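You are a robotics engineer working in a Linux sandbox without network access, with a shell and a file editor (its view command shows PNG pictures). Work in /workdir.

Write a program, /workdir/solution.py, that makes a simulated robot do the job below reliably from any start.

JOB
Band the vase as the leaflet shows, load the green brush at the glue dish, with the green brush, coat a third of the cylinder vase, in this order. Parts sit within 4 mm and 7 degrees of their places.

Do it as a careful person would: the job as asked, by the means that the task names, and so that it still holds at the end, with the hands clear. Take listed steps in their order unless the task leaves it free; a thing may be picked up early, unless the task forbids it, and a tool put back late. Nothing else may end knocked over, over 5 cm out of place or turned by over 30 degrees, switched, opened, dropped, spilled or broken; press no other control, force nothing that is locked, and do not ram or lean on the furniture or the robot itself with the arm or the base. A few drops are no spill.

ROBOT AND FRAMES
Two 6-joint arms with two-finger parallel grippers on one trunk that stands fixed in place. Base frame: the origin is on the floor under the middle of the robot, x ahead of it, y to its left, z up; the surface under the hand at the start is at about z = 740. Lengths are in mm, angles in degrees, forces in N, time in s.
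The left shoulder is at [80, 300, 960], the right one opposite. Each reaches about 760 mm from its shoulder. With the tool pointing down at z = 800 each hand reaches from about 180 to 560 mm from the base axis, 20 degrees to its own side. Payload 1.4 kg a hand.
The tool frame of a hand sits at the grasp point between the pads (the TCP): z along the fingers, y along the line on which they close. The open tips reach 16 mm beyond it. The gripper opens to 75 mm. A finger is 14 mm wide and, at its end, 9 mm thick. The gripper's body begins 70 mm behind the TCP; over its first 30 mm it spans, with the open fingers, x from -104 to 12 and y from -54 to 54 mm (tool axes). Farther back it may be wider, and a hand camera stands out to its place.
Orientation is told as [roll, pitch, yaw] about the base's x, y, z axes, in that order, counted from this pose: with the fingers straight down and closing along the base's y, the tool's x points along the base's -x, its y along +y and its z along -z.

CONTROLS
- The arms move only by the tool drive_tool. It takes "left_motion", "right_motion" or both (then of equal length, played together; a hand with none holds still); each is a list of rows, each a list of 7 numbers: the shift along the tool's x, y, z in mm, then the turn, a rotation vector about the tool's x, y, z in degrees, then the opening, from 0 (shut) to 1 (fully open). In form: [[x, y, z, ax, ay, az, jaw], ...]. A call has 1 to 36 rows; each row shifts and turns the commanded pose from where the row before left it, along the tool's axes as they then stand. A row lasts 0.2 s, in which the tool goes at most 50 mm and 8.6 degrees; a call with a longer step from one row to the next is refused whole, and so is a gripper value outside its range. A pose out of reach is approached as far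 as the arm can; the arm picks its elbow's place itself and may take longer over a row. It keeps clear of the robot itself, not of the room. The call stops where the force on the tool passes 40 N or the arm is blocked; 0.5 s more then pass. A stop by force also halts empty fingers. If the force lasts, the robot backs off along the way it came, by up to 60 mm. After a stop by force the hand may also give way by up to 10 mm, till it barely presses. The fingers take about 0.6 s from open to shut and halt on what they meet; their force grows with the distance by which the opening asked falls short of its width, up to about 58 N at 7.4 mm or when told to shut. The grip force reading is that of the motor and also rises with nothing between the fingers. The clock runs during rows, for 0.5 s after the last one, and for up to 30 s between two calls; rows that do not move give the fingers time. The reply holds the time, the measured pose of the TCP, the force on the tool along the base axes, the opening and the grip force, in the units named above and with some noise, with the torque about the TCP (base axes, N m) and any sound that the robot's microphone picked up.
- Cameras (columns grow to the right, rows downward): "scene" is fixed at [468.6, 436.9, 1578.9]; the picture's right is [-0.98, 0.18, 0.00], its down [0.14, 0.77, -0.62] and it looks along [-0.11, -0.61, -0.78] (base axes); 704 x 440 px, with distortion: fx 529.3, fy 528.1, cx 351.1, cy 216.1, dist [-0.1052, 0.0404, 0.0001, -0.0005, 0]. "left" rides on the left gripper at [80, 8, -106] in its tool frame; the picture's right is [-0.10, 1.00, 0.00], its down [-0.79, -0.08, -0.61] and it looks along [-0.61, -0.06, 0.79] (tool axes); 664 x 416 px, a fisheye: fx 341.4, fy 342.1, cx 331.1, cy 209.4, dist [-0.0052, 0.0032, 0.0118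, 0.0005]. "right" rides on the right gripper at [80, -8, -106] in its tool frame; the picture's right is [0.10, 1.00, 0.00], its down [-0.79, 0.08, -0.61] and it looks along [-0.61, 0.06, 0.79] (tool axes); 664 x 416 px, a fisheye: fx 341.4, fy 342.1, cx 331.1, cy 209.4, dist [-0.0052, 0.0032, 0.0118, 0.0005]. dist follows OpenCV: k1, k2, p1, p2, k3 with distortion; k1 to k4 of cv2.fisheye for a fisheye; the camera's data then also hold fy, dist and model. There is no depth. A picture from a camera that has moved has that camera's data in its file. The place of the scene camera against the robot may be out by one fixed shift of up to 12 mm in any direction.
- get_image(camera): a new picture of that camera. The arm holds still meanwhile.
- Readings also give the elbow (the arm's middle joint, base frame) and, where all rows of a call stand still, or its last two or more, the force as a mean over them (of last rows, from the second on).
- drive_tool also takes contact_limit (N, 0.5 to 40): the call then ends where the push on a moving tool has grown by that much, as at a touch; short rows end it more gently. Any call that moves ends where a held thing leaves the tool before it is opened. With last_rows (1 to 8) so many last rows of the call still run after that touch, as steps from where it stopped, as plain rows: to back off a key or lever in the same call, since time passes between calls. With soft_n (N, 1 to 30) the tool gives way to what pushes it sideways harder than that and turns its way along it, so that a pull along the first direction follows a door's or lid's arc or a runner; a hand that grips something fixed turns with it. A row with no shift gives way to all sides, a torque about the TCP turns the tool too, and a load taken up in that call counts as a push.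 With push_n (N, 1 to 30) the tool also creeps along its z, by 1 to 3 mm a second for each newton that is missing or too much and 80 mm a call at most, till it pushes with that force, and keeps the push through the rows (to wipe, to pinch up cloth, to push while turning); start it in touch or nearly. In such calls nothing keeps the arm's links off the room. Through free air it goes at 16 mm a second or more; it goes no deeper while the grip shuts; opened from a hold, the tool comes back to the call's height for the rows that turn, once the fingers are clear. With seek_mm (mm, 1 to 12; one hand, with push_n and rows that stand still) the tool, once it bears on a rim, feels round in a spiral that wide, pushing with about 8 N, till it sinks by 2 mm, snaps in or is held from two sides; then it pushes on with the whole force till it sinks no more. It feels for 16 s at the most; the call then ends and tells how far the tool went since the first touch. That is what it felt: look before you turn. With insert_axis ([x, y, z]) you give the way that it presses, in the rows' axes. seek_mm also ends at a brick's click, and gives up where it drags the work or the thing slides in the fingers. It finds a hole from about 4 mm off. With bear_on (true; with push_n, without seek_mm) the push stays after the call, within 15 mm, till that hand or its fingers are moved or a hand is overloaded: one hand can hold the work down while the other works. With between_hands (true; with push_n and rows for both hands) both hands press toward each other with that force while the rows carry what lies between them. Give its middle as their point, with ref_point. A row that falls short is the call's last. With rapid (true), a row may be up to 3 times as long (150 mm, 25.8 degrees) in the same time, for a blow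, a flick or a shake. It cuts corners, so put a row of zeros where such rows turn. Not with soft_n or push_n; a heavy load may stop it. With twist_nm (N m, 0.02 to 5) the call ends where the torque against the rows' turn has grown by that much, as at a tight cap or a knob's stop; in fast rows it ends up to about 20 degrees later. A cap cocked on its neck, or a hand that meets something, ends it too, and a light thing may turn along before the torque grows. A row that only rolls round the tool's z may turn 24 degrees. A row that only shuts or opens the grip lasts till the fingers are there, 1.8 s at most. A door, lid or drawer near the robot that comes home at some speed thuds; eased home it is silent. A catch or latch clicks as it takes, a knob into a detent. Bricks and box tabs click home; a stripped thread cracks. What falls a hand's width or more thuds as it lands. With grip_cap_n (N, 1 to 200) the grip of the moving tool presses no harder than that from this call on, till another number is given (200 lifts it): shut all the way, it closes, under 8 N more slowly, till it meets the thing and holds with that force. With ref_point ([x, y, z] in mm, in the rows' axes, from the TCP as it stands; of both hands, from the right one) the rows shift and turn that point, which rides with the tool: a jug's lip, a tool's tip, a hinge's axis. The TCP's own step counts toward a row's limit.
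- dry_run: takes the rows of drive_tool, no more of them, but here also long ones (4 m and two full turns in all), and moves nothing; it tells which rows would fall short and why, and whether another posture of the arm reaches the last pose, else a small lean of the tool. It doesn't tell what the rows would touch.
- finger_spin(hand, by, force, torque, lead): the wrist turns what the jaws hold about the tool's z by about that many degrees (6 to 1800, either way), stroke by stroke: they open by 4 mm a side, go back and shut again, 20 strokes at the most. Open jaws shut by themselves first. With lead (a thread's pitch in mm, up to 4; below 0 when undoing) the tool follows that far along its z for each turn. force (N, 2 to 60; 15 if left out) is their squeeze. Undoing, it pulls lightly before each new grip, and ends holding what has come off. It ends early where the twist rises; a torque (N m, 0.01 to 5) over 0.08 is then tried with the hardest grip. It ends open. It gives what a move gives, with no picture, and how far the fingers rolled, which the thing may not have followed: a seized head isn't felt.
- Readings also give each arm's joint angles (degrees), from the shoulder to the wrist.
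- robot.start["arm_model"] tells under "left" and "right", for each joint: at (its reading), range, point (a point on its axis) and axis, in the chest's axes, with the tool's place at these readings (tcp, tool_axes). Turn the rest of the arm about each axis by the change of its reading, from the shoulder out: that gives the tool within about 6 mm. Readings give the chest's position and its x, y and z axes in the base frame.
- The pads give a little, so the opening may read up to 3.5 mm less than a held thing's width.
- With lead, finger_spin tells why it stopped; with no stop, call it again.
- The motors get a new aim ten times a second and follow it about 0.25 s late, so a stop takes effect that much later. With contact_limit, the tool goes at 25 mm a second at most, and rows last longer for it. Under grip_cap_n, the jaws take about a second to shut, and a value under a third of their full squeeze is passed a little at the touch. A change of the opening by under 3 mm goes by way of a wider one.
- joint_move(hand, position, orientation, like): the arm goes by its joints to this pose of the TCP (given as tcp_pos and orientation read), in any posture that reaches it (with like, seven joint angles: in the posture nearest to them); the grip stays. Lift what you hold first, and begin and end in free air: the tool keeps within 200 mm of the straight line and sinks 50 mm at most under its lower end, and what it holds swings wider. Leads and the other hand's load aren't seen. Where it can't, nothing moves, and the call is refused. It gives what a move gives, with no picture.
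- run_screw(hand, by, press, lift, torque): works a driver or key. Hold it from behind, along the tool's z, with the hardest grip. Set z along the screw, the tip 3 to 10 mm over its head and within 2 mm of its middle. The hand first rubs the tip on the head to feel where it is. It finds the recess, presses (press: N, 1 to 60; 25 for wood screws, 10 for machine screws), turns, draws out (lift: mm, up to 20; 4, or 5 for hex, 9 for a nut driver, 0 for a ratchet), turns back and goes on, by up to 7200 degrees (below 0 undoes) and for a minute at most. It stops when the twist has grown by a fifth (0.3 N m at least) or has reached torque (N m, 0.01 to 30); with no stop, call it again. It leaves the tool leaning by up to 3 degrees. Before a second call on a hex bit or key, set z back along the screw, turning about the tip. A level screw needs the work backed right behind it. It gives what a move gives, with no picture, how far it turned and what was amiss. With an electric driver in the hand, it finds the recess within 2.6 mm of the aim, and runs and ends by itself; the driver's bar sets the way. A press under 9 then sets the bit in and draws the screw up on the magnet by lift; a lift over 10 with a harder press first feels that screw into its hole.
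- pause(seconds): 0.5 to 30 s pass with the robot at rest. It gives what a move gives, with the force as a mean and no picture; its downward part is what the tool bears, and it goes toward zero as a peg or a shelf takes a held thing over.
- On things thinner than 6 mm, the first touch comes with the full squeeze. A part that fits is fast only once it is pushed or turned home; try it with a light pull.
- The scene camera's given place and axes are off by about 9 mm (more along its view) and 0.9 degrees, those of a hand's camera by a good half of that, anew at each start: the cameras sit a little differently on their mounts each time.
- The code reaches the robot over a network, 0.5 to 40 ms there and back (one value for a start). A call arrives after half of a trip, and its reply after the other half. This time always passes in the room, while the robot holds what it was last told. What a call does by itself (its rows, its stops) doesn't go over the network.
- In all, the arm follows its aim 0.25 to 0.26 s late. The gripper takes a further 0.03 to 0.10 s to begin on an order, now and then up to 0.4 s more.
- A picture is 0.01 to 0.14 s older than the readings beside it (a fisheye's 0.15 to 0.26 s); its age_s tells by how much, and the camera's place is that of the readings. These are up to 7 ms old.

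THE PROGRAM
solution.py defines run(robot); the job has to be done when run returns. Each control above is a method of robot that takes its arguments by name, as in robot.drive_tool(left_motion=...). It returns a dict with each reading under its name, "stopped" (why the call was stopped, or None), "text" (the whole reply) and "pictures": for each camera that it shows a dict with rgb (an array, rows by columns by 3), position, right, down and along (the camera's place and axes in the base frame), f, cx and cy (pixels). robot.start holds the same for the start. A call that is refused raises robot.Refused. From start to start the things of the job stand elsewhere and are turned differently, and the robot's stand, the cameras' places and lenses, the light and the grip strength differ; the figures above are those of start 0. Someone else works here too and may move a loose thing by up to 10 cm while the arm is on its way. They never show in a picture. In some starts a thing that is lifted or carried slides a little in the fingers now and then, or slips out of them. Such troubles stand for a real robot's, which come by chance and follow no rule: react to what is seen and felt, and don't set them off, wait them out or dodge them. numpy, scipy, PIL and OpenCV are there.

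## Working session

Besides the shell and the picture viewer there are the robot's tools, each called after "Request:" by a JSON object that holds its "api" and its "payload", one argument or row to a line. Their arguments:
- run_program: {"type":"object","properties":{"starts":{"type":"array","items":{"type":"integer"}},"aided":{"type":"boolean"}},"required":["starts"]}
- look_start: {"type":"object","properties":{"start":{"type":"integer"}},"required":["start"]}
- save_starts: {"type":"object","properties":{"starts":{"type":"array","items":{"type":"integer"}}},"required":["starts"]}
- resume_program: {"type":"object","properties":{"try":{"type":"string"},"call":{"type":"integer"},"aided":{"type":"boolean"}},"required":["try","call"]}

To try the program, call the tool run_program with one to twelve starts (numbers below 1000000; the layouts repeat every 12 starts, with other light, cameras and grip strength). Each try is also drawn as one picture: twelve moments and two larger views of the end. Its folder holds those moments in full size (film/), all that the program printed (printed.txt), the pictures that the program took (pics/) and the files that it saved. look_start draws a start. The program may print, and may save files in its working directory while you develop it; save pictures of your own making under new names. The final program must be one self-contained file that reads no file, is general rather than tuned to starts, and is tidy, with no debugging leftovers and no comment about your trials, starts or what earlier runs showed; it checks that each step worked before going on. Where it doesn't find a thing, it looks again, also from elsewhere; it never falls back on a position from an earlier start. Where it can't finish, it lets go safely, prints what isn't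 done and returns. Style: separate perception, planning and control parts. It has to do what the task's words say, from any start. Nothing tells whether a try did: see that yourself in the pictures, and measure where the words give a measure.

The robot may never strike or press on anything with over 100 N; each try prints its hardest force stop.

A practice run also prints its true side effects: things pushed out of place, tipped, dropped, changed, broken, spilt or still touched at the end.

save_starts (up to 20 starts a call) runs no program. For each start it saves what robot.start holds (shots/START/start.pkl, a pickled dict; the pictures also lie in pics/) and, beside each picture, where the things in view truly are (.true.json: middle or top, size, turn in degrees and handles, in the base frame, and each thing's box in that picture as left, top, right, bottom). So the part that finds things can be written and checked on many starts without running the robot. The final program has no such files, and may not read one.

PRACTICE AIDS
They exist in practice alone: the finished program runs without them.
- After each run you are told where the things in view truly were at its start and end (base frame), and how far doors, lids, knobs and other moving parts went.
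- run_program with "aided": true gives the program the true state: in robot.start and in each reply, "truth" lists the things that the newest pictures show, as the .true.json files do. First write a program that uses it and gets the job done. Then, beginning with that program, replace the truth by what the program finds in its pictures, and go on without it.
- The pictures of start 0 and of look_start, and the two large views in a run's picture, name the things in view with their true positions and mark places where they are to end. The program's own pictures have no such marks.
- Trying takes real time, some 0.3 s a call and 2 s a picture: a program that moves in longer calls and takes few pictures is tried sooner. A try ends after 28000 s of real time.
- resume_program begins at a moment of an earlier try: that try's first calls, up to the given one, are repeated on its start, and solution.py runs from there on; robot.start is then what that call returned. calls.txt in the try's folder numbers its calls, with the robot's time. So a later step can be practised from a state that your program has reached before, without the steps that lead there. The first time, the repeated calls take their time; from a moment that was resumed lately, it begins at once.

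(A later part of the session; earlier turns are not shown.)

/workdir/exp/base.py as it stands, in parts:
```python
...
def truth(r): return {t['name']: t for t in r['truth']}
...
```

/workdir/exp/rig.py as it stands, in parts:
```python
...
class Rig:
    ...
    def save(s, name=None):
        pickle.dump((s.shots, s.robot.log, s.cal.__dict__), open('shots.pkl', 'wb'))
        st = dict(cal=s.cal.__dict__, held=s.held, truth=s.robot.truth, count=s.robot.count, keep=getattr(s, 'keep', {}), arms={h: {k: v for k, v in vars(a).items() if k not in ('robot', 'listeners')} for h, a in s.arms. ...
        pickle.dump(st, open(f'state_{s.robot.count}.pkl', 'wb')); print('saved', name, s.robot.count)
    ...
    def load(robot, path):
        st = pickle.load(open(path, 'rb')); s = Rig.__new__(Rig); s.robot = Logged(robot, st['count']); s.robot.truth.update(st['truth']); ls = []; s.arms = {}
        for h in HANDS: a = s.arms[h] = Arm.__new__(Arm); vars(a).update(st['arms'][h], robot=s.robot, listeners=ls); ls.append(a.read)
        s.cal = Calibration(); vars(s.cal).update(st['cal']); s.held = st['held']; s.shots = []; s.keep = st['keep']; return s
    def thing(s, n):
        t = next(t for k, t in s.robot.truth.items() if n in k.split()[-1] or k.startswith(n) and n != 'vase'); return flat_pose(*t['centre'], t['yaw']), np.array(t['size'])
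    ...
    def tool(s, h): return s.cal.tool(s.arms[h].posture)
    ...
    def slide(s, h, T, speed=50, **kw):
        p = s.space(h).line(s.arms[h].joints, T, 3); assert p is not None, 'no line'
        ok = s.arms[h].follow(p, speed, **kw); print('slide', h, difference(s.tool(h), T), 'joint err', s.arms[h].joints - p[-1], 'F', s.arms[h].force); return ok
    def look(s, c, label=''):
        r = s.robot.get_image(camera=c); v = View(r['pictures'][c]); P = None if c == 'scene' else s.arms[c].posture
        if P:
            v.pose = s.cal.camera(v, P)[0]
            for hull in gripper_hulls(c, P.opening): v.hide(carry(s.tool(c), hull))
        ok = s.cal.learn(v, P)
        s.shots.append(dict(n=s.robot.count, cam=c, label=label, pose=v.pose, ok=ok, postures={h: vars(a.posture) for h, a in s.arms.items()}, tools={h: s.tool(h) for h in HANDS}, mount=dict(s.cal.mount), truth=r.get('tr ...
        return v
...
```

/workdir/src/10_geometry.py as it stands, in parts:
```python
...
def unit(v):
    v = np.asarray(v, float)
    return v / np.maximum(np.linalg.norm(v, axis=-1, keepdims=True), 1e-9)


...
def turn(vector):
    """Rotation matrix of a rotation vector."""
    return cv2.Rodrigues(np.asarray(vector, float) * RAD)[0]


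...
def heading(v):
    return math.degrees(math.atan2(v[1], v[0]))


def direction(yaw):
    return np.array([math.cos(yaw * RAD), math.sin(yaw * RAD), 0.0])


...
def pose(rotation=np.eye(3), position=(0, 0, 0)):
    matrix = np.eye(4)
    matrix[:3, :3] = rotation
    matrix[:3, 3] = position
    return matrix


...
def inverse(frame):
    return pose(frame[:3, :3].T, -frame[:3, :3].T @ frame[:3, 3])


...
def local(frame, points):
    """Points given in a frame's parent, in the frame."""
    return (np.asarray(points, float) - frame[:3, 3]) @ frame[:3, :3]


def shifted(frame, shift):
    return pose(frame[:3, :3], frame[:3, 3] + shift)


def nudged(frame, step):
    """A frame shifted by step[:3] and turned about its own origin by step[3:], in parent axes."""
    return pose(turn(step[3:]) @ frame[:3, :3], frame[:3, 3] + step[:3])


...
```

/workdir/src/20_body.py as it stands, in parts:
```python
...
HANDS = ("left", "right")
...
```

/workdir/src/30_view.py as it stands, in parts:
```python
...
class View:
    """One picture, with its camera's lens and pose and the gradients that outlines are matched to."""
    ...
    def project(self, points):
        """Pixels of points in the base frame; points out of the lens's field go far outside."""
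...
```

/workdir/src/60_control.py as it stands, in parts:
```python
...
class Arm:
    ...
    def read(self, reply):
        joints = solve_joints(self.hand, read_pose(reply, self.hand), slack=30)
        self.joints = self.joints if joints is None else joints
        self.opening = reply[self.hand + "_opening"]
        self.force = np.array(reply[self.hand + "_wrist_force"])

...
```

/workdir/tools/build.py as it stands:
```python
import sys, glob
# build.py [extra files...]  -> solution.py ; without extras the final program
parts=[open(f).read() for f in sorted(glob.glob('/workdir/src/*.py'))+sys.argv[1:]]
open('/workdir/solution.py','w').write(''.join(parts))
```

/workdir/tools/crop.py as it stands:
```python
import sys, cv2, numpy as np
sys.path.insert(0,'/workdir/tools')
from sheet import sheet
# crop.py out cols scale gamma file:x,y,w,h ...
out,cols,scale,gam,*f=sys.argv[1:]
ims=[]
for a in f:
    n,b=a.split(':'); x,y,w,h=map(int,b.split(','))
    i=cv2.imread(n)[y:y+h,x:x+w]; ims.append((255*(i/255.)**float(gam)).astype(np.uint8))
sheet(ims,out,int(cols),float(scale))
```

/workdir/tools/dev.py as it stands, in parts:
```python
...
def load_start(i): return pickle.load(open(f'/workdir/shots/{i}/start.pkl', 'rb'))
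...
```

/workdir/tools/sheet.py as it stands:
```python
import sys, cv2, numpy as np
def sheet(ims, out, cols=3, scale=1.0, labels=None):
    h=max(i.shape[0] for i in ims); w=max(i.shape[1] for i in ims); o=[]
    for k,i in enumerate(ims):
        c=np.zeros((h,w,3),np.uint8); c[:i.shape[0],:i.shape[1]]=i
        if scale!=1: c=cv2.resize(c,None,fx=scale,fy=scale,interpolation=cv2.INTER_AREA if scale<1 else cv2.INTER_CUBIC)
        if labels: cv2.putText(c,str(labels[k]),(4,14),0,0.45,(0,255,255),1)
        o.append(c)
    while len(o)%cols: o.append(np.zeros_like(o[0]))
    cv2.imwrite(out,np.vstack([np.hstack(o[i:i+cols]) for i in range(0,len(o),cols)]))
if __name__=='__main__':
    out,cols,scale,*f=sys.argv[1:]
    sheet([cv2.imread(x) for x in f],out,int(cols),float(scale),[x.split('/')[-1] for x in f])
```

View /workdir/viz/a.png

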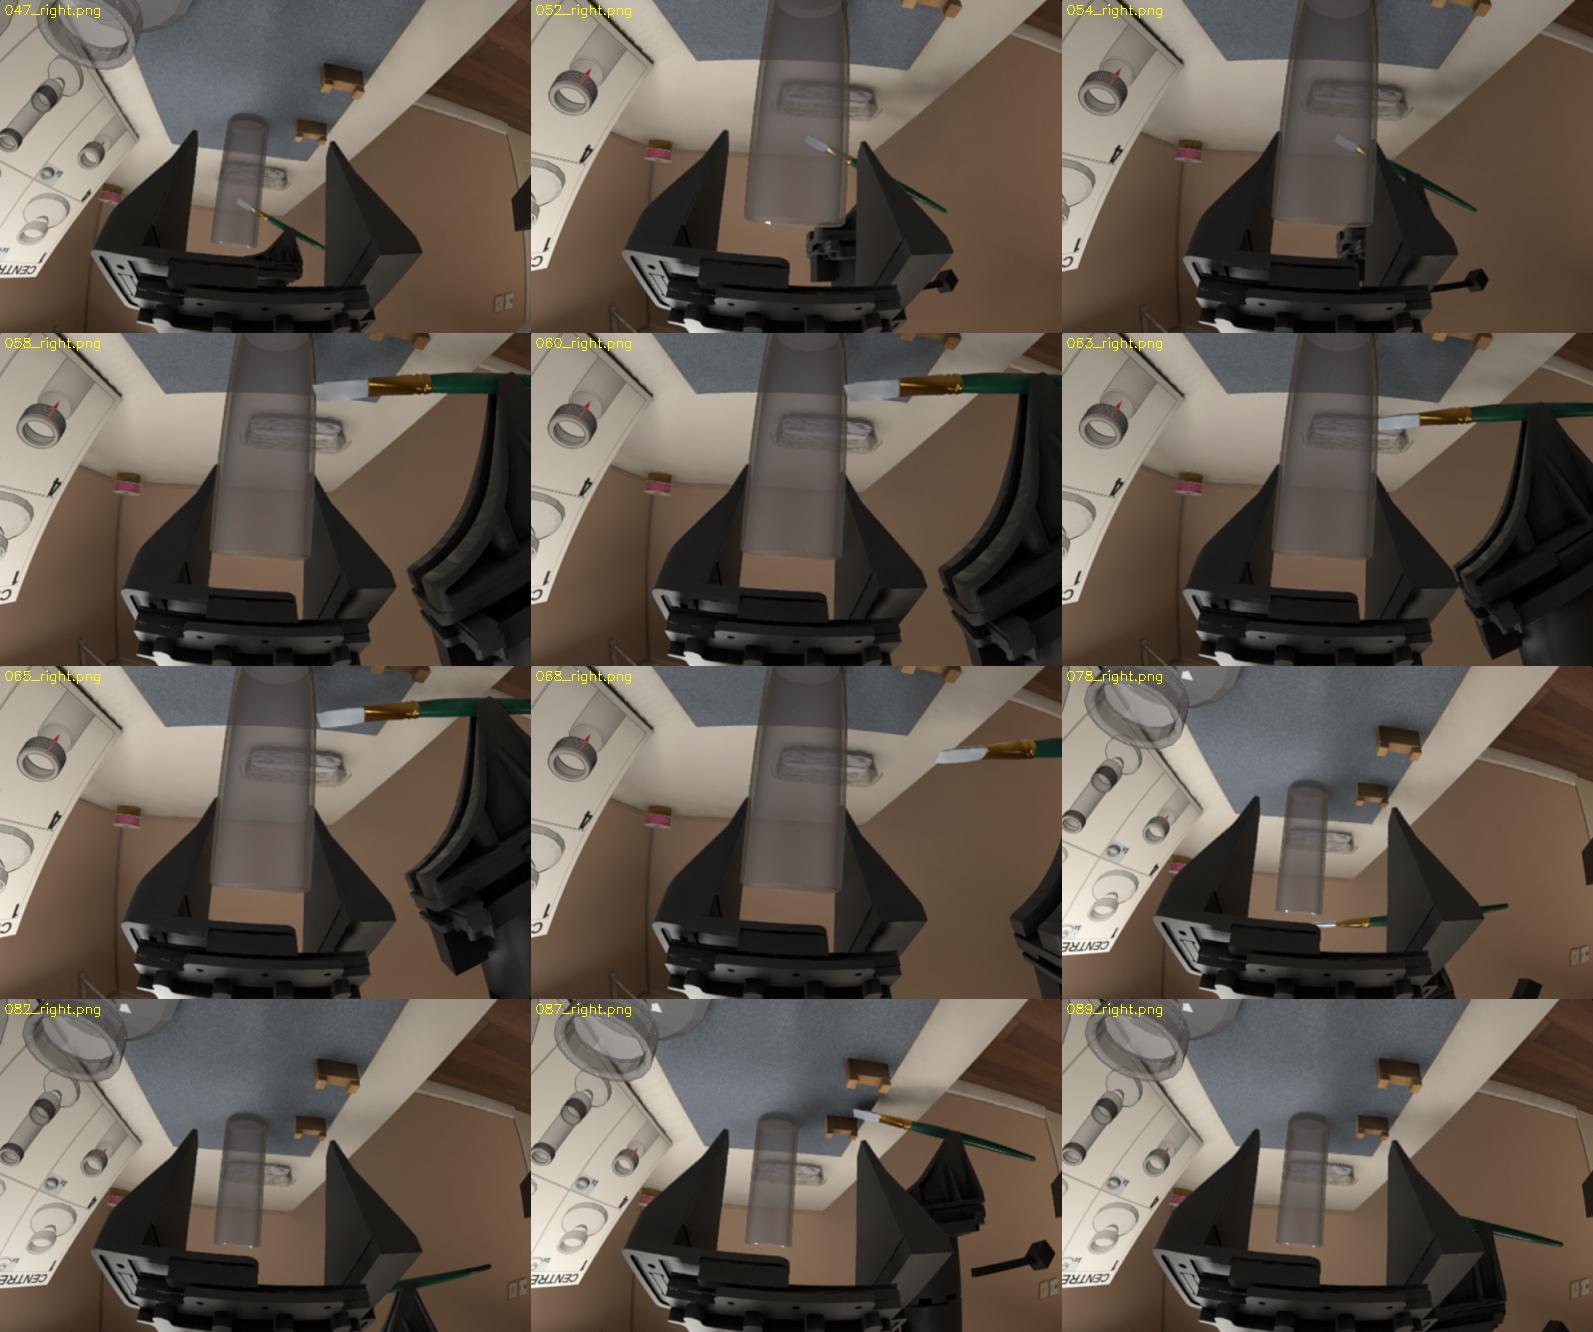

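View /workdir/runs/012_start7/film.png

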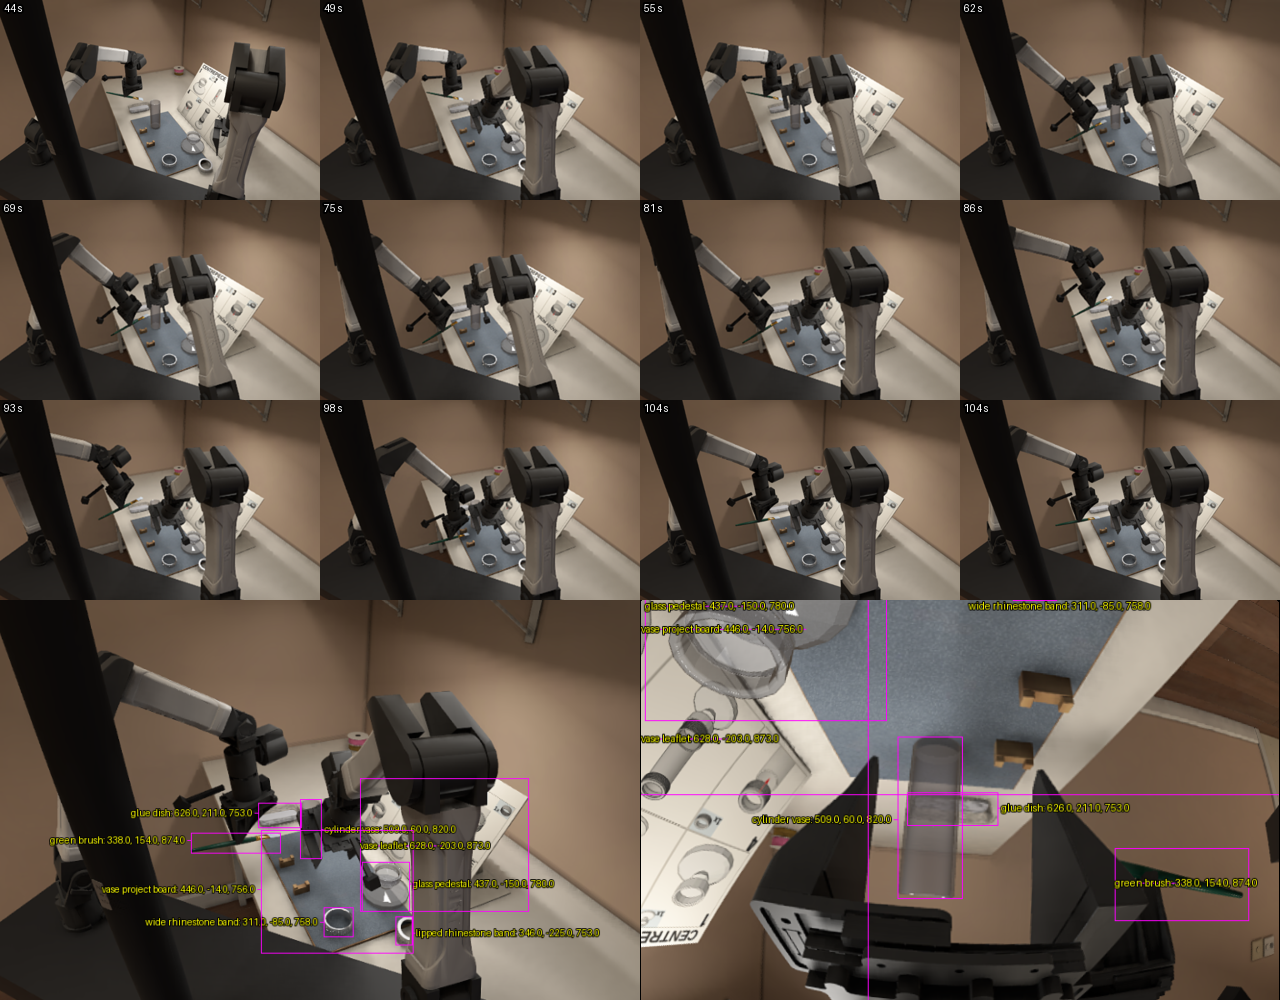

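```bash
cd /workdir && P=runs/012_start7/pics; python tools/crop.py viz/a.png 4 3 0.7 $P/054_right.png:290,0,170,200 $P/058_right.png:290,0,170,200 $P/063_right.png:290,0,170,200 $P/068_right.png:290,0,170,200 $P/078_right.png:230,120,170,200 $P/082_right.png:230,120,170,200 $P/087_right.png:230,120,170,200 $P/089_right.png:230,120,170,200
```

```text
(no output)
```

View /workdir/viz/a.png

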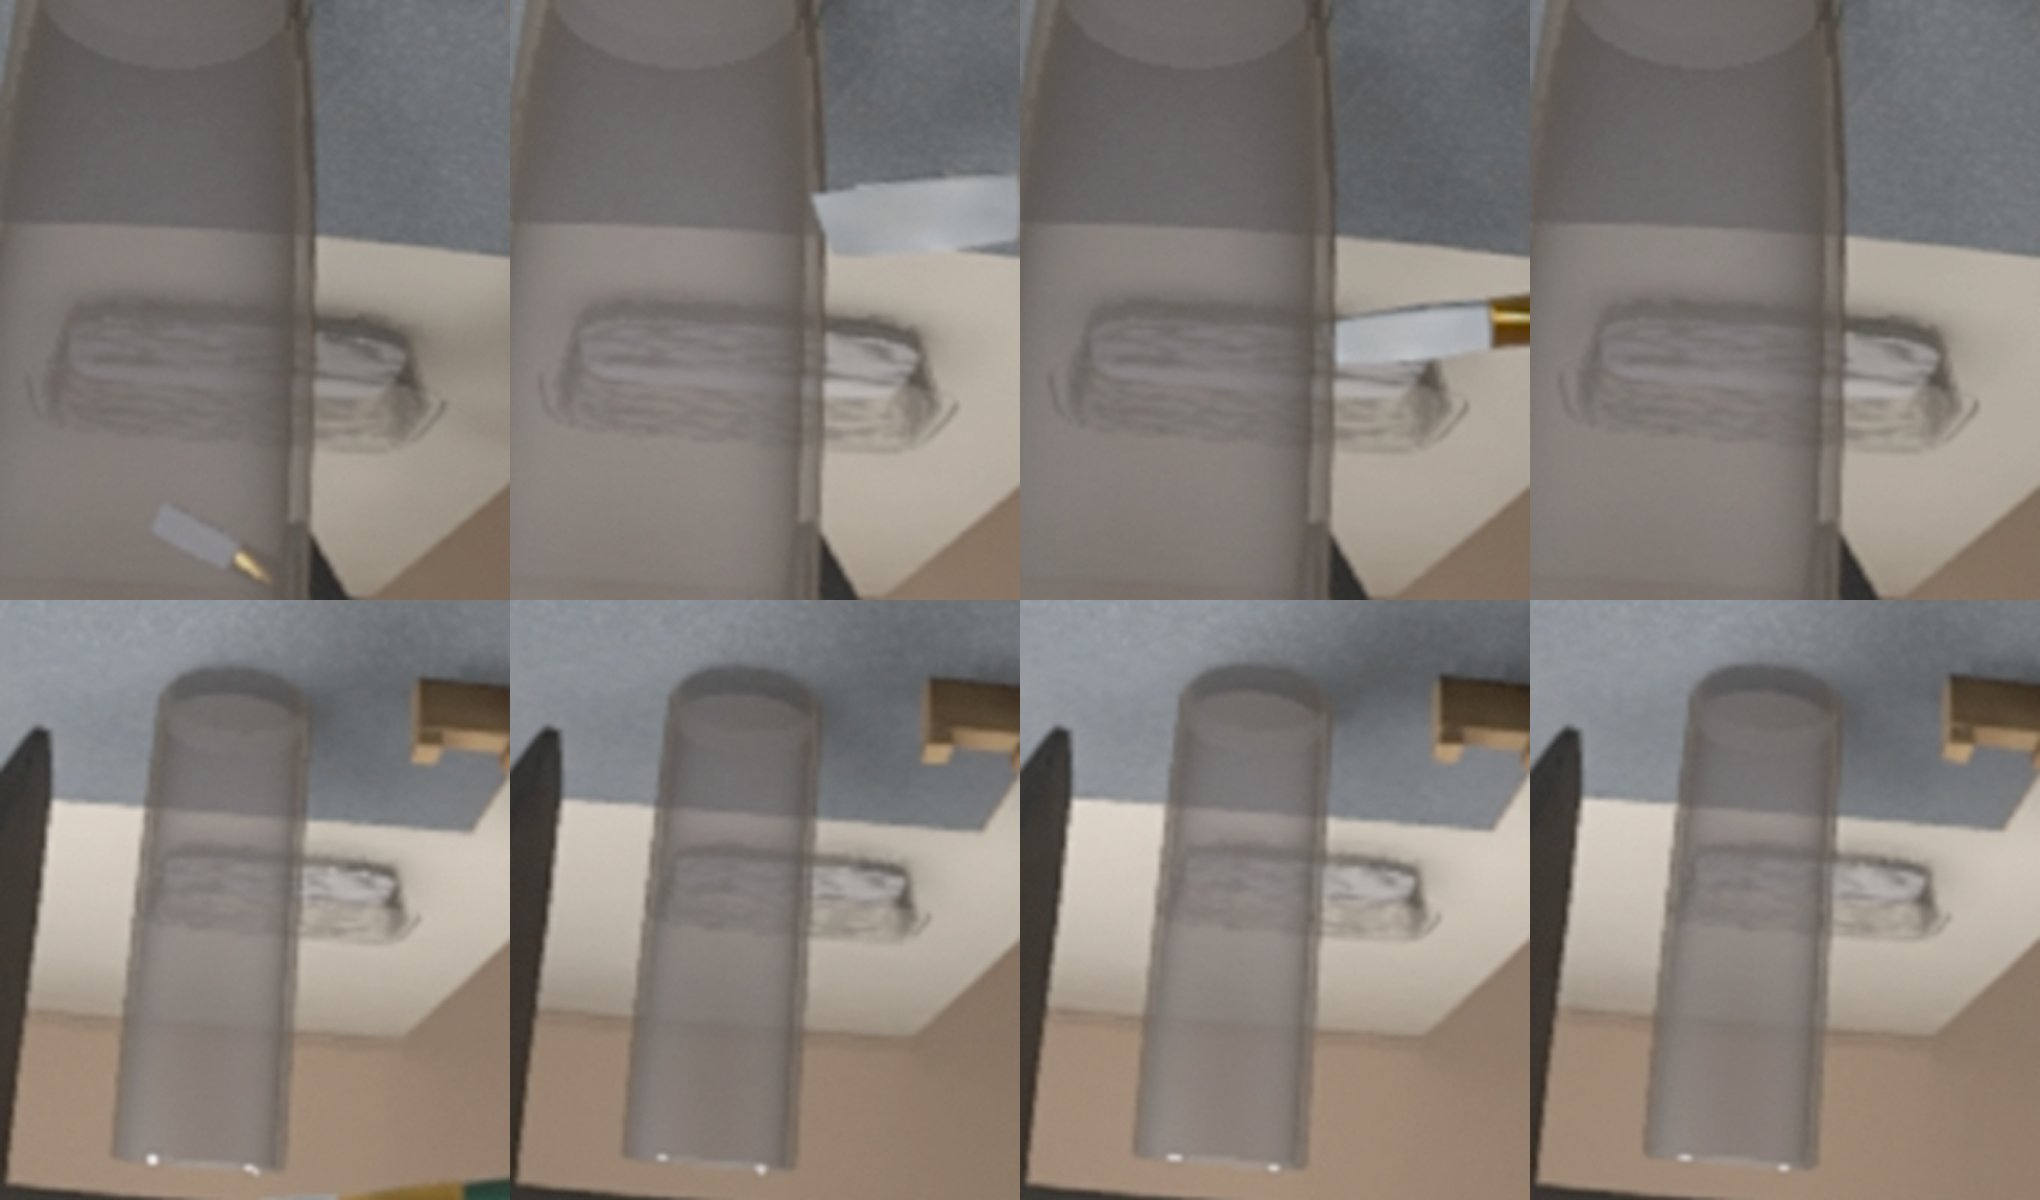

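```bash
cd /workdir && ls runs/011_start7/pics runs/010_start7/pics runs/012_start7/film; python - <<'E'
exec(open('tools/dev.py').read())
s=load_start(7); v=View(s['pictures']['scene']); print(v.eye, v.project(np.array([[508,60,748],[508,60,893.]])))
E
python tools/sheet.py viz/a.png 2 1.3 shots/7/pics/000_scene.png runs/012_start7/pics/069_scene.png runs/012_start7/pics/090_scene.png
```

```text
runs/010_start7/pics:
021_left.json
021_left.png
025_left.json
025_left.png
027_left.json
027_left.png
029_left.json
029_left.png
032_left.json
032_left.png
034_left.json
034_left.png
036_left.json
036_left.png
039_left.json
039_left.png
040_scene.json
040_scene.png
042_left.json
042_left.png
047_left.json
047_left.png
050_left.json
050_left.png
051_scene.json
051_scene.png

runs/011_start7/pics:
042_scene.json
042_scene.png
046_right.json
046_right.png
050_right.json
050_right.png
052_right.json
052_right.png
055_right.json
055_right.png
057_right.json
057_right.png
061_right.json
061_right.png
063_right.json
063_right.png
066_right.json
066_right.png
068_right.json
068_right.png
069_scene.json
069_scene.png

runs/012_start7/film:
00_44s.png
01_49s.png
02_55s.png
03_62s.png
04_69s.png
05_75s.png
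06_81s.png
07_86s.png
08_93s.png
09_98s.png
10_104s.png
11_104s.png
[-240.  -262.3 1395.2] [[345.27 276.6 ]
 [344.81 224.  ]]
```

View /workdir/viz/a.png

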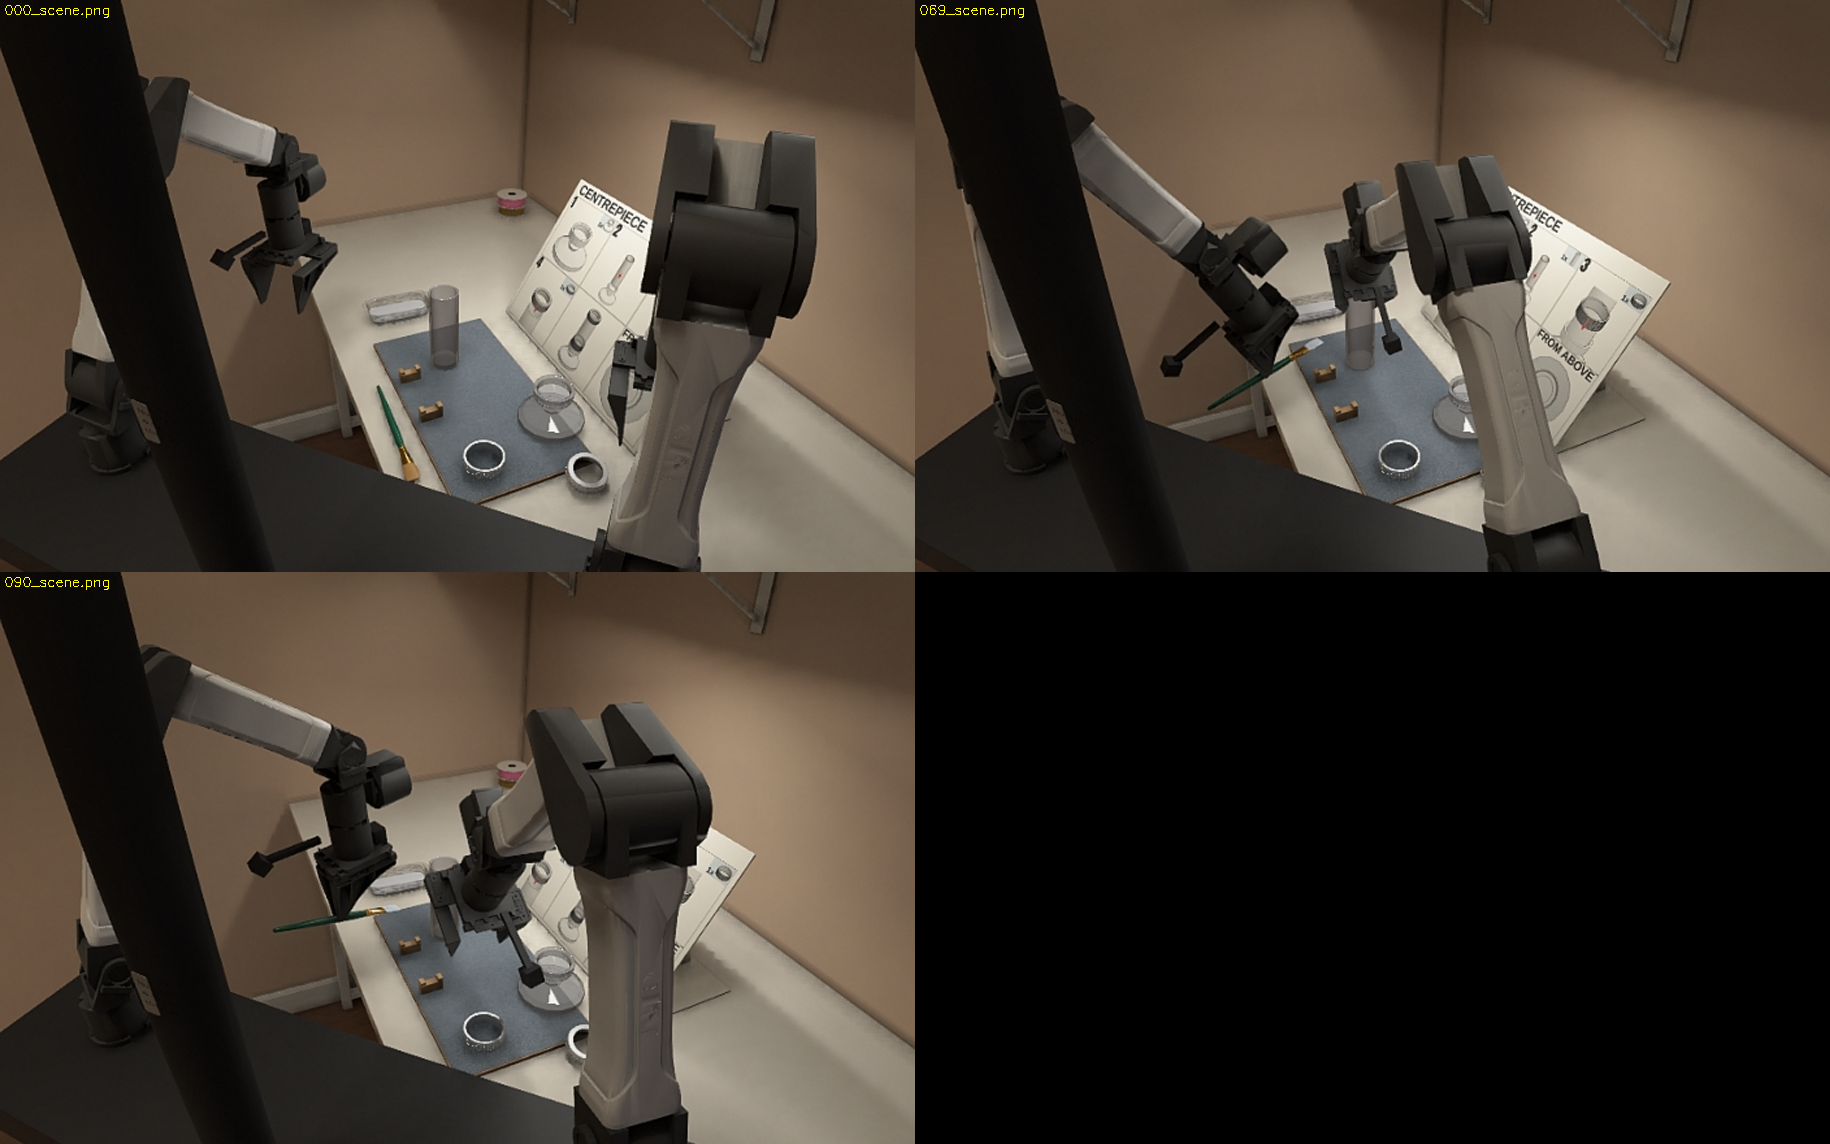

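```bash
cd /workdir && cat > exp/e8.py <<'E'
def run(robot):
    g = Rig.load(robot, '/workdir/runs/012_start7/state_41.pkl'); h = 'left'; B = g.keep['B']
    try:
        t = g.robot.truth['green brush']; F = g.tool(h) @ B; print('brush model', F[:3, 3], heading(F[:3, 0]), math.degrees(math.asin(-F[2, 0])), 'truth', t)
        tip = B @ pose(turn(-9 * Y)) @ pose(position=106 * X)
        def at(p, yaw, slope, roll=0): return pose(turn(yaw * Z) @ turn(slope * Y) @ turn(roll * X), p) @ inverse(tip)
        V, _ = g.thing('vase'); R = g.tool('right'); inhand = inverse(R) @ V
        g.slide('right', shifted(R, 40 * Z), 60)
        G = nudged(g.tool('right'), np.r_[-20, -110, -30, 78 * direction(50)])
        g.slide('right', G, 100); V = g.tool('right') @ inhand; print(V)
        a = V[:3, 2]; up = unit(Z - a * a[2]); yaw = heading(a); g.look('right', 'level'); print(g.robot.truth['cylinder vase'])
        def on(s, off, side=0): return V[:3, 3] + s * a + (25 + off) * up + side * np.cross(up, a)
        def tell(label):
            g.look('left', label); t = g.robot.truth['green brush']; print('   ', label, t['centre'], t['tilt'], t['yaw'], g.robot.truth['cylinder vase']['centre'])
        g.slide(h, at(on(-10, 50), yaw, 15), 150); tell('above'); g.save('above')
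        g.slide(h, at(on(-10, -3), yaw, 15), 30); tell('on'); g.look('right', 'on')
        g.slide(h, at(on(-60, -3), yaw, 15), 30)
        g.slide(h, at(on(-60, 25), yaw, 15), 50); tell('stroked')
        g.slide(h, at(on(-10, 10), yaw, 15), 80); g.slide(h, at(on(-10, -14), yaw, 15), 30)
        g.slide(h, at(on(-60, -14), yaw, 15), 30); tell('hard')
        g.slide(h, at(on(-60, 40), yaw, 15), 50); g.slide(h, at(on(-10, 50), yaw, 15), 100); tell('above again'); g.look('right', 'end'); g.look('scene')
    finally:
        g.save('end')
E
python tools/build.py exp/rig.py exp/e8.py && python tools/fake.py 7 runs/012_start7/state_41.pkl
```

```text
brush model [577.34 268.13 849.68] -47.781129146041316 27.72399186092564 truth {'name': 'green brush', 'centre': [576.0, 266.0, 846.0], 'size': [212.0, 21.0, 12.0], 'yaw': -49.0, 'tilt': 28, 'foot_top_z': [797.0, 895.0]}
slide right [ 1.44  0.38  6.77  0.38 -0.51 -0.03] joint err [-0.02 -0.53 -0.39  0.31 -0.01 -0.23] F [ 0.  -0.1 -0.6]
slide right [ 0.07 -0.17 -4.38  0.01  0.34  0.01] joint err [-0.16  0.72 -0.19 -0.22 -0.18  0.19] F [ 0.  -0.1 -0.6]
[[  0.11  -0.66   0.74 458.19]
 [  0.42  -0.65  -0.64 -22.09]
 [  0.9    0.38   0.21 869.28]
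 [  0.     0.     0.     1.  ]]
look 44 right level False
{'name': 'cylinder vase', 'centre': [509.0, 60.0, 821.0], 'size': [50.0, 50.0, 145.0], 'yaw': 117.0, 'tilt': 1, 'foot_top_z': [748.0, 893.0]}
slide left [ 0.9   0.14  7.05 -0.5  -0.62  0.07] joint err [-0.03 -0.43 -1.08  0.73  0.12 -0.17] F [0.6 0.5 1. ]
look 46 left above False
    above [576.0, 266.0, 846.0] 28 -49.0 [509.0, 60.0, 821.0]
saved above 46
slide left [ 0.75  1.52 -3.22  0.54  0.29  0.02] joint err [-0.01  0.58 -0.08  0.03 -0.33  0.2 ] F [0.6 0.5 1. ]
look 48 left on False
    on [576.0, 266.0, 846.0] 28 -49.0 [509.0, 60.0, 821.0]
look 49 right on False
slide left [ 0.57  0.66  2.47 -0.16 -0.3  -0.02] joint err [ 0.24 -0.43 -0.04  0.02  0.05  0.33] F [0.6 0.5 1. ]
slide left [ 0.97 -0.32  2.84 -0.14 -0.33 -0.11] joint err [-0.13 -0.2  -0.46  0.32 -0.01 -0.08] F [0.6 0.5 1. ]
look 52 left stroked False
    stroked [576.0, 266.0, 846.0] 28 -49.0 [509.0, 60.0, 821.0]
slide left [ 0.62  0.13 -2.61  0.34  0.23 -0.1 ] joint err [-0.13  0.57 -0.22  0.15 -0.1  -0.08] F [0.6 0.5 1. ]
slide left [-0.55  0.68 -2.87  0.28  0.27 -0.12] joint err [-0.04  0.28  0.3  -0.22  0.05 -0.02] F [0.6 0.5 1. ]
slide left [-0.04  0.29  2.17 -0.14 -0.34 -0.15] joint err [ 0.12 -0.51  0.14 -0.1  -0.03  0.33] F [0.6 0.5 1. ]
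look 56 left hard False
    hard [576.0, 266.0, 846.0] 28 -49.0 [509.0, 60.0, 821.0]
slide left [ 0.26 -0.7   2.39 -0.18 -0.29 -0.04] joint err [ 0.06 -0.23 -0.31  0.23  0.05 -0.24] F [0.6 0.5 1. ]
slide left [ 0.48 -0.28 -2.15  0.3   0.16  0.  ] joint err [-0.18  0.47 -0.15  0.11 -0.15 -0.24] F [0.6 0.5 1. ]
look 59 left above again False
    above again [576.0, 266.0, 846.0] 28 -49.0 [509.0, 60.0, 821.0]
look 60 right end False
look 61 scene  False
saved end 61
time 28.899999999999945 calls 11 pics 9
```

```bash
cd /workdir && sed -i 's/tip = B @ pose(turn(-9 \* Y)) @ pose/tip = B @ pose/' exp/e8.py && python tools/build.py exp/rig.py exp/e8.py && python tools/fake.py 7 runs/012_start7/state_41.pkl | tail -1
```

```text
time 28.699999999999946 calls 11 pics 9
```

Request:
{"api": "resume_program", "payload": {
  "try": "012_start7",
  "call": 41,
  "aided": true
}}

```text
start 7: the program ran to its end; ended at 90 s after 20 calls; force stops 0; side effects: dressed brush is still touched; picture: runs/013_start7/film.png
truly, at the start (base frame, mm): glass pedestal middle [437.0, -150.0, 780.0], turned -127.0 degrees; cylinder vase middle [508.0, 60.0, 820.0], turned 118.0 degrees; wide rhinestone band middle [311.0, -85.0, 758.0], turned -135.0 degrees; lipped rhinestone band middle [346.0, -225.0, 753.0], turned -23.0 degrees; green brush middle [330.0, 69.0, 746.0], turned -138.0 degrees; glue dish middle [626.0, 211.0, 753.0], turned 42.0 degrees; vase leaflet middle [628.0, -203.0, 873.0], turned -135.0 degrees; vase project board middle [445.0, -14.0, 756.0], turned -135.0 degrees; teal ribbon spool middle [354.0, -714.0, 754.0], turned -135.0 degrees
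truly, at the end (base frame, mm): glass pedestal middle [437.0, -150.0, 780.0], turned -127.0 degrees; cylinder vase middle [503.0, 49.0, 820.0], turned 107.0 degrees; wide rhinestone band middle [311.0, -85.0, 758.0], turned -135.0 degrees; lipped rhinestone band middle [346.0, -225.0, 753.0], turned -23.0 degrees; green brush middle [364.0, 64.0, 957.0], turned -40.0 degrees; glue dish middle [626.0, 211.0, 753.0], turned 42.0 degrees; vase project board middle [445.0, -14.0, 756.0], turned -135.0 degrees; vase leaflet middle [628.0, -203.0, 873.0], turned -135.0 degrees
brush model [577.34 268.13 849.68] -47.781129146041316 27.72399186092564 truth {'name': 'green brush', 'centre': [576.0, 266.0, 846.0], 'size': [212.0, 21.0, 12.0], 'yaw': -49.0, 'tilt': 28, 'foot_top_z': [797.0, 895.0]}
   STOP 42 stopped in row 7 (right hand): the held thing left the tool; the commanded pose is now the measured one
slide right [ 3.73  1.1   3.17  0.86 -0.68 -0.24] joint err [-0.17 -0.1  -0.03 -0.91 -0.15  0.01] F [0.2 0.6 0. ]
slide right [-0.06  0.37 -3.05 -0.9  -0.28 -0.31] joint err [-0.01 -0.13  0.42 -0.34  0.93  0.1 ] F [-0.1  0.4  0.7]
[[  0.11  -0.67   0.73 460.81]
 [  0.43  -0.63  -0.64 -20.49]
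 [  0.89   0.39   0.22 866.35]
 [  0.     0.     0.     1.  ]]
look 44 right level True
{'name': 'cylinder vase', 'centre': [503.0, 49.0, 820.0], 'size': [50.0, 50.0, 145.0], 'yaw': 107.0, 'tilt': 0, 'foot_top_z': [748.0, 893.0]}
slide left [-0.76  3.29  2.69 -0.08  0.19 -0.27] joint err [ 0.27 -0.5   0.02  0.63  0.44  0.41] F [ 0.9 -0.3  0.1]
look 46 left above True
    above [361.0, 67.0, 963.0] 36 -41.0 [503.0, 49.0, 820.0]
saved above 46
slide left [ 0.9   1.89  0.53 -0.11  0.08  0.12] joint err [ 0.22 -0.07  0.04  0.    0.09 -0.01] F [ 0.9  0.5 -0.2]
look 48 left on True
    on [373.0, 58.0, 908.0] 36 -40.0 [503.0, 49.0, 820.0]
look 49 right on True
slide left [-0.77  0.36  0.48  0.06  0.1  -0.07] joint err [ 0.11 -0.13 -0.01  0.15  0.1   0.25] F [ 0.9 -0.7  0.9]
slide left [-0.06 -0.39  0.2  -0.1  -0.34 -0.45] joint err [ 0.02 -0.31  0.31 -0.3  -0.01  0.15] F [-0.2  1.  -0.4]
look 52 left stroked True
    stroked [331.0, 92.0, 923.0] 40 -41.0 [503.0, 49.0, 820.0]
slide left [ 1.26  1.27 -1.75 -0.15 -0.01  0.19] joint err [ 0.17  0.03  0.42 -0.44  0.05 -0.12] F [-0.8  1.7 -0.8]
slide left [-2.81  1.78  0.94  0.05  0.28 -0.11] joint err [-0.12 -0.5   0.56  0.17  0.07 -0.01] F [ 0.4  0.1 -1.1]
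slide left [ 0.16 -1.84  0.43  0.16  0.13 -0.23] joint err [-0.11  0.37 -0.65  0.37 -0.01  0.19] F [ 0.5 -0.4  0.1]
look 56 left hard True
    hard [337.0, 85.0, 886.0] 40 -41.0 [503.0, 49.0, 820.0]
slide left [ 1.32  0.    1.13 -0.2  -0.3   0.24] joint err [ 0.26 -0.15 -0.09 -0.09  0.05  0.09] F [ 0.  -0.4 -0.9]
slide left [ 0.47  0.54 -0.69 -0.19 -0.11 -0.02] joint err [ 0.01 -0.16  0.45 -0.38  0.03 -0.06] F [-0.9  0.8 -0.6]
look 59 left above again True
    above again [364.0, 64.0, 957.0] 40 -40.0 [503.0, 49.0, 820.0]
look 60 right end True
look 61 scene  True
saved end 61
```

```bash
cd /workdir && cat runs/013_start7/calls.txt | tail -22 | cut -c1-200; python - <<'E'
import pickle
sh,log,cal=pickle.load(open('/workdir/runs/013_start7/shots.pkl','rb'))
for c,n,kw,r in log[:3]: print(c,n,r.get('text','')[:1500])
E
python tools/sheet.py viz/a.png 3 0.7 runs/013_start7/film/0[0-5]*.png $(ls runs/013_start7/pics/*left.png | head -3)
```

```text
40 57.7 s drive_tool
41 57.7 s get_image
42 60.3 s drive_tool
43 64.3 s drive_tool
44 64.4 s get_image
45 68.4 s drive_tool
46 68.4 s get_image
47 71.8 s drive_tool
48 71.8 s get_image
49 72.0 s get_image
50 75.1 s drive_tool
51 76.9 s drive_tool
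52 76.9 s get_image
53 79.5 s drive_tool
54 81.7 s drive_tool
55 84.4 s drive_tool
56 84.5 s get_image
57 87.0 s drive_tool
58 89.2 s drive_tool
59 89.3 s get_image
60 89.4 s get_image
61 89.6 s get_image
42 drive_tool time_s: 60.3
left_tcp_pos: [573.2, 266.2, 859.7]
left_orientation: [16.5, 0.7, -56.0]
left_wrist_force: [-0.4, -0.4, -0.7]
left_torque: [0.04, -0.02, 0.01]
left_opening: 10.7
left_finger_force: 47.5
left_joint angles: [11.1, 57.6, 0.0, 48.6, 62.5, 102.1, -46.2]
left_elbow: [297.2, 255.0, 1098.4]
right_tcp_pos: [512.6, 65.7, 911.3]
right_orientation: [5.1, -47.3, 33.2]
right_wrist_force: [0.2, 0.6, 0.0]
right_torque: [0.02, 0.02, -0.01]
right_opening: 19.4
right_finger_force: 0.4
right_joint angles: [38.3, 39.7, 0.0, 77.2, 15.6, 88.6, 3.5]
right_elbow: [207.2, -183.0, 1164.8]
right joints allow a turn about the tool's z of: [110.0, -120.0]
chest position: [0.1, -0.0, 960.0]
chest axes: [[1.0, 0.0, 0.0], [0.0, 1.0, 0.0], [0.0, 0.0, 1.0]]
stopped in row 7 (right hand): the held thing left the tool; the commanded pose is now the measured one
43 drive_tool time_s: 64.3
left_tcp_pos: [573.2, 266.1, 859.7]
left_orientation: [16.5, 0.7, -56.0]
left_wrist_force: [-0.9, 0.1, -0.5]
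left_torque: [0.0, -0.02, -0.02]
left_opening: 10.7
left_finger_force: 47.5
left_joint angles: [11.1, 57.6, 0.0, 48.6, 62.5, 102.1, -46.2]
left_elbow: [297.3, 254.8, 1100.5]
right_tcp_pos: [493.6, -49.4, 881.1]
right_orientation: [74.3, 1.6, 1.7]
right_wrist_force: [-0.1, 0.4, 0.7]
right_torque: [-0.03, -0.02, -0.02]
right_opening: 0.0
right_finger_force: 40.2
right_joint angles: [10.8, 55.0, 0.0, 77.4, 19.6, 17.8, 30.8]
right_elbow: [292.8, -257.0, 1112.3]
right joints allow a turn about the tool's z of: [90.0, -150.0]
chest position: [0.1, -0.0, 960.0]
chest axes: [[1.0, 0.0, 0.0], [0.0, 1.0, 0.0], [0.0, 0.0, 1.0]]
44 get_image taken
```

View /workdir/viz/a.png

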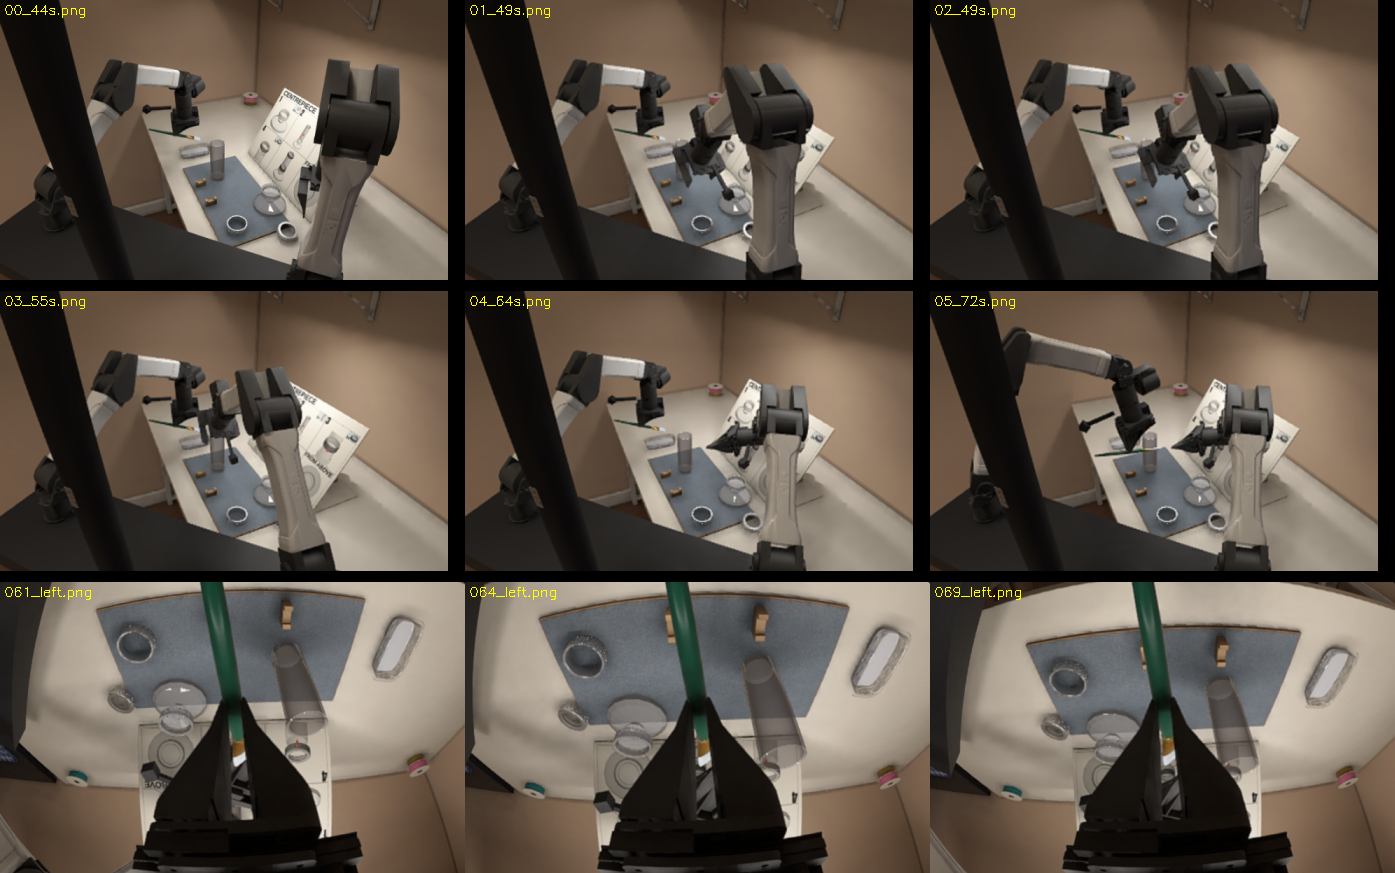

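```bash
cd /workdir && python - <<'E'
exec(open('tools/dev.py').read())
sh,log,cal=pickle.load(open('/workdir/runs/012_start7/shots.pkl','rb'))
for c,n,kw,r in log[:9]:
    if n=='drive_tool': print(c,{k:v for k,v in kw.items() if 'motion' not in k},[ (r[h+'_opening'],r[h+'_finger_force']) for h in HANDS], r['right_tcp_pos'], r['right_wrist_force'])
sh,log,cal=pickle.load(open('/workdir/runs/013_start7/shots.pkl','rb'))
for c,n,kw,r in log:
    if n=='drive_tool': print(c,{k:v for k,v in kw.items() if 'motion' not in k},[ (r[h+'_opening'],r[h+'_finger_force']) for h in HANDS])
for s in sh:
    for t in s['truth'] or []:
        if 'brush' in t['name']: print(s['n'],t, local(s['tools']['left'],t['centre']))
E
python tools/crop.py viz/a.png 3 3 0.6 runs/010_start7/pics/042_left.png:250,100,180,240 runs/013_start7/pics/061_left.png:250,100,180,240 runs/013_start7/pics/069_left.png:250,100,180,240
```

```text
36 {'grip_cap_n': 200} [(10.5, 47.1), (74.8, 0.0)] [383.7, -45.2, 859.2] [0.1, 0.2, 0.2]
37 {} [(10.5, 46.9), (74.8, 0.1)] [477.6, 39.9, 913.7] [0.0, -1.0, -0.6]
38 {} [(10.5, 47.4), (74.8, 0.1)] [510.2, 63.5, 867.8] [-2.0, -0.9, 0.5]
40 {'grip_cap_n': 30} [(10.5, 47.1), (49.4, 26.8)] [509.8, 64.4, 867.8] [0.0, -0.6, 0.5]
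42 {} [(10.5, 47.3), (49.4, 26.6)] [509.8, 64.4, 867.8] [-0.3, 0.2, -0.2]
43 {} [(10.5, 47.5), (49.4, 26.6)] [510.0, 64.2, 867.8] [-0.5, -1.1, -0.6]
42 {} [(10.7, 47.5), (19.4, 0.4)]
43 {} [(10.7, 47.5), (0.0, 40.2)]
45 {} [(8.5, 34.4), (0.0, 41.1)]
47 {} [(8.5, 34.7), (0.0, 40.4)]
50 {} [(8.0, 32.6), (0.0, 40.6)]
51 {} [(8.0, 32.4), (0.0, 40.4)]
53 {} [(8.0, 32.7), (0.0, 40.4)]
54 {} [(8.0, 33.0), (0.0, 41.0)]
55 {} [(8.0, 32.8), (0.0, 40.9)]
57 {} [(8.0, 33.3), (0.0, 41.4)]
58 {} [(8.0, 33.0), (0.0, 41.1)]
44 {'name': 'green brush', 'centre': [577.0, 266.0, 846.0], 'size': [212.0, 21.0, 12.0], 'yaw': -49.0, 'tilt': 28, 'foot_top_z': [797.0, 895.0]} [-2.7  -2.79 19.32]
46 {'name': 'green brush', 'centre': [361.0, 67.0, 963.0], 'size': [212.0, 21.0, 12.0], 'yaw': -41.0, 'tilt': 36, 'foot_top_z': [932.0, 994.0]} [ 0.3  -1.94 20.48]
48 {'name': 'green brush', 'centre': [373.0, 58.0, 908.0], 'size': [212.0, 21.0, 12.0], 'yaw': -40.0, 'tilt': 36, 'foot_top_z': [878.0, 939.0]} [ 0.27 -1.   21.27]
49 {'name': 'green brush', 'centre': [373.0, 58.0, 908.0], 'size': [212.0, 21.0, 12.0], 'yaw': -40.0, 'tilt': 36, 'foot_top_z': [878.0, 939.0]} [ 0.27 -1.01 21.27]
52 {'name': 'green brush', 'centre': [331.0, 92.0, 923.0], 'size': [212.0, 21.0, 12.0], 'yaw': -41.0, 'tilt': 40, 'foot_top_z': [893.0, 954.0]} [ 0.53 -0.95 22.6 ]
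56 {'name': 'green brush', 'centre': [337.0, 85.0, 886.0], 'size': [212.0, 21.0, 12.0], 'yaw': -41.0, 'tilt': 40, 'foot_top_z': [855.0, 917.0]} [ 0.78 -1.2  21.6 ]
59 {'name': 'green brush', 'centre': [364.0, 64.0, 957.0], 'size': [212.0, 21.0, 12.0], 'yaw': -40.0, 'tilt': 40, 'foot_top_z': [926.0, 988.0]} [ 0.51 -1.14 22.93]
60 {'name': 'green brush', 'centre': [364.0, 64.0, 957.0], 'size': [212.0, 21.0, 12.0], 'yaw': -40.0, 'tilt': 40, 'foot_top_z': [926.0, 988.0]} [ 0.51 -1.14 22.93]
61 {'name': 'green brush', 'centre': [364.0, 64.0, 957.0], 'size': [212.0, 21.0, 12.0], 'yaw': -40.0, 'tilt': 40, 'foot_top_z': [926.0, 988.0]} [ 0.51 -1.13 22.93]
```

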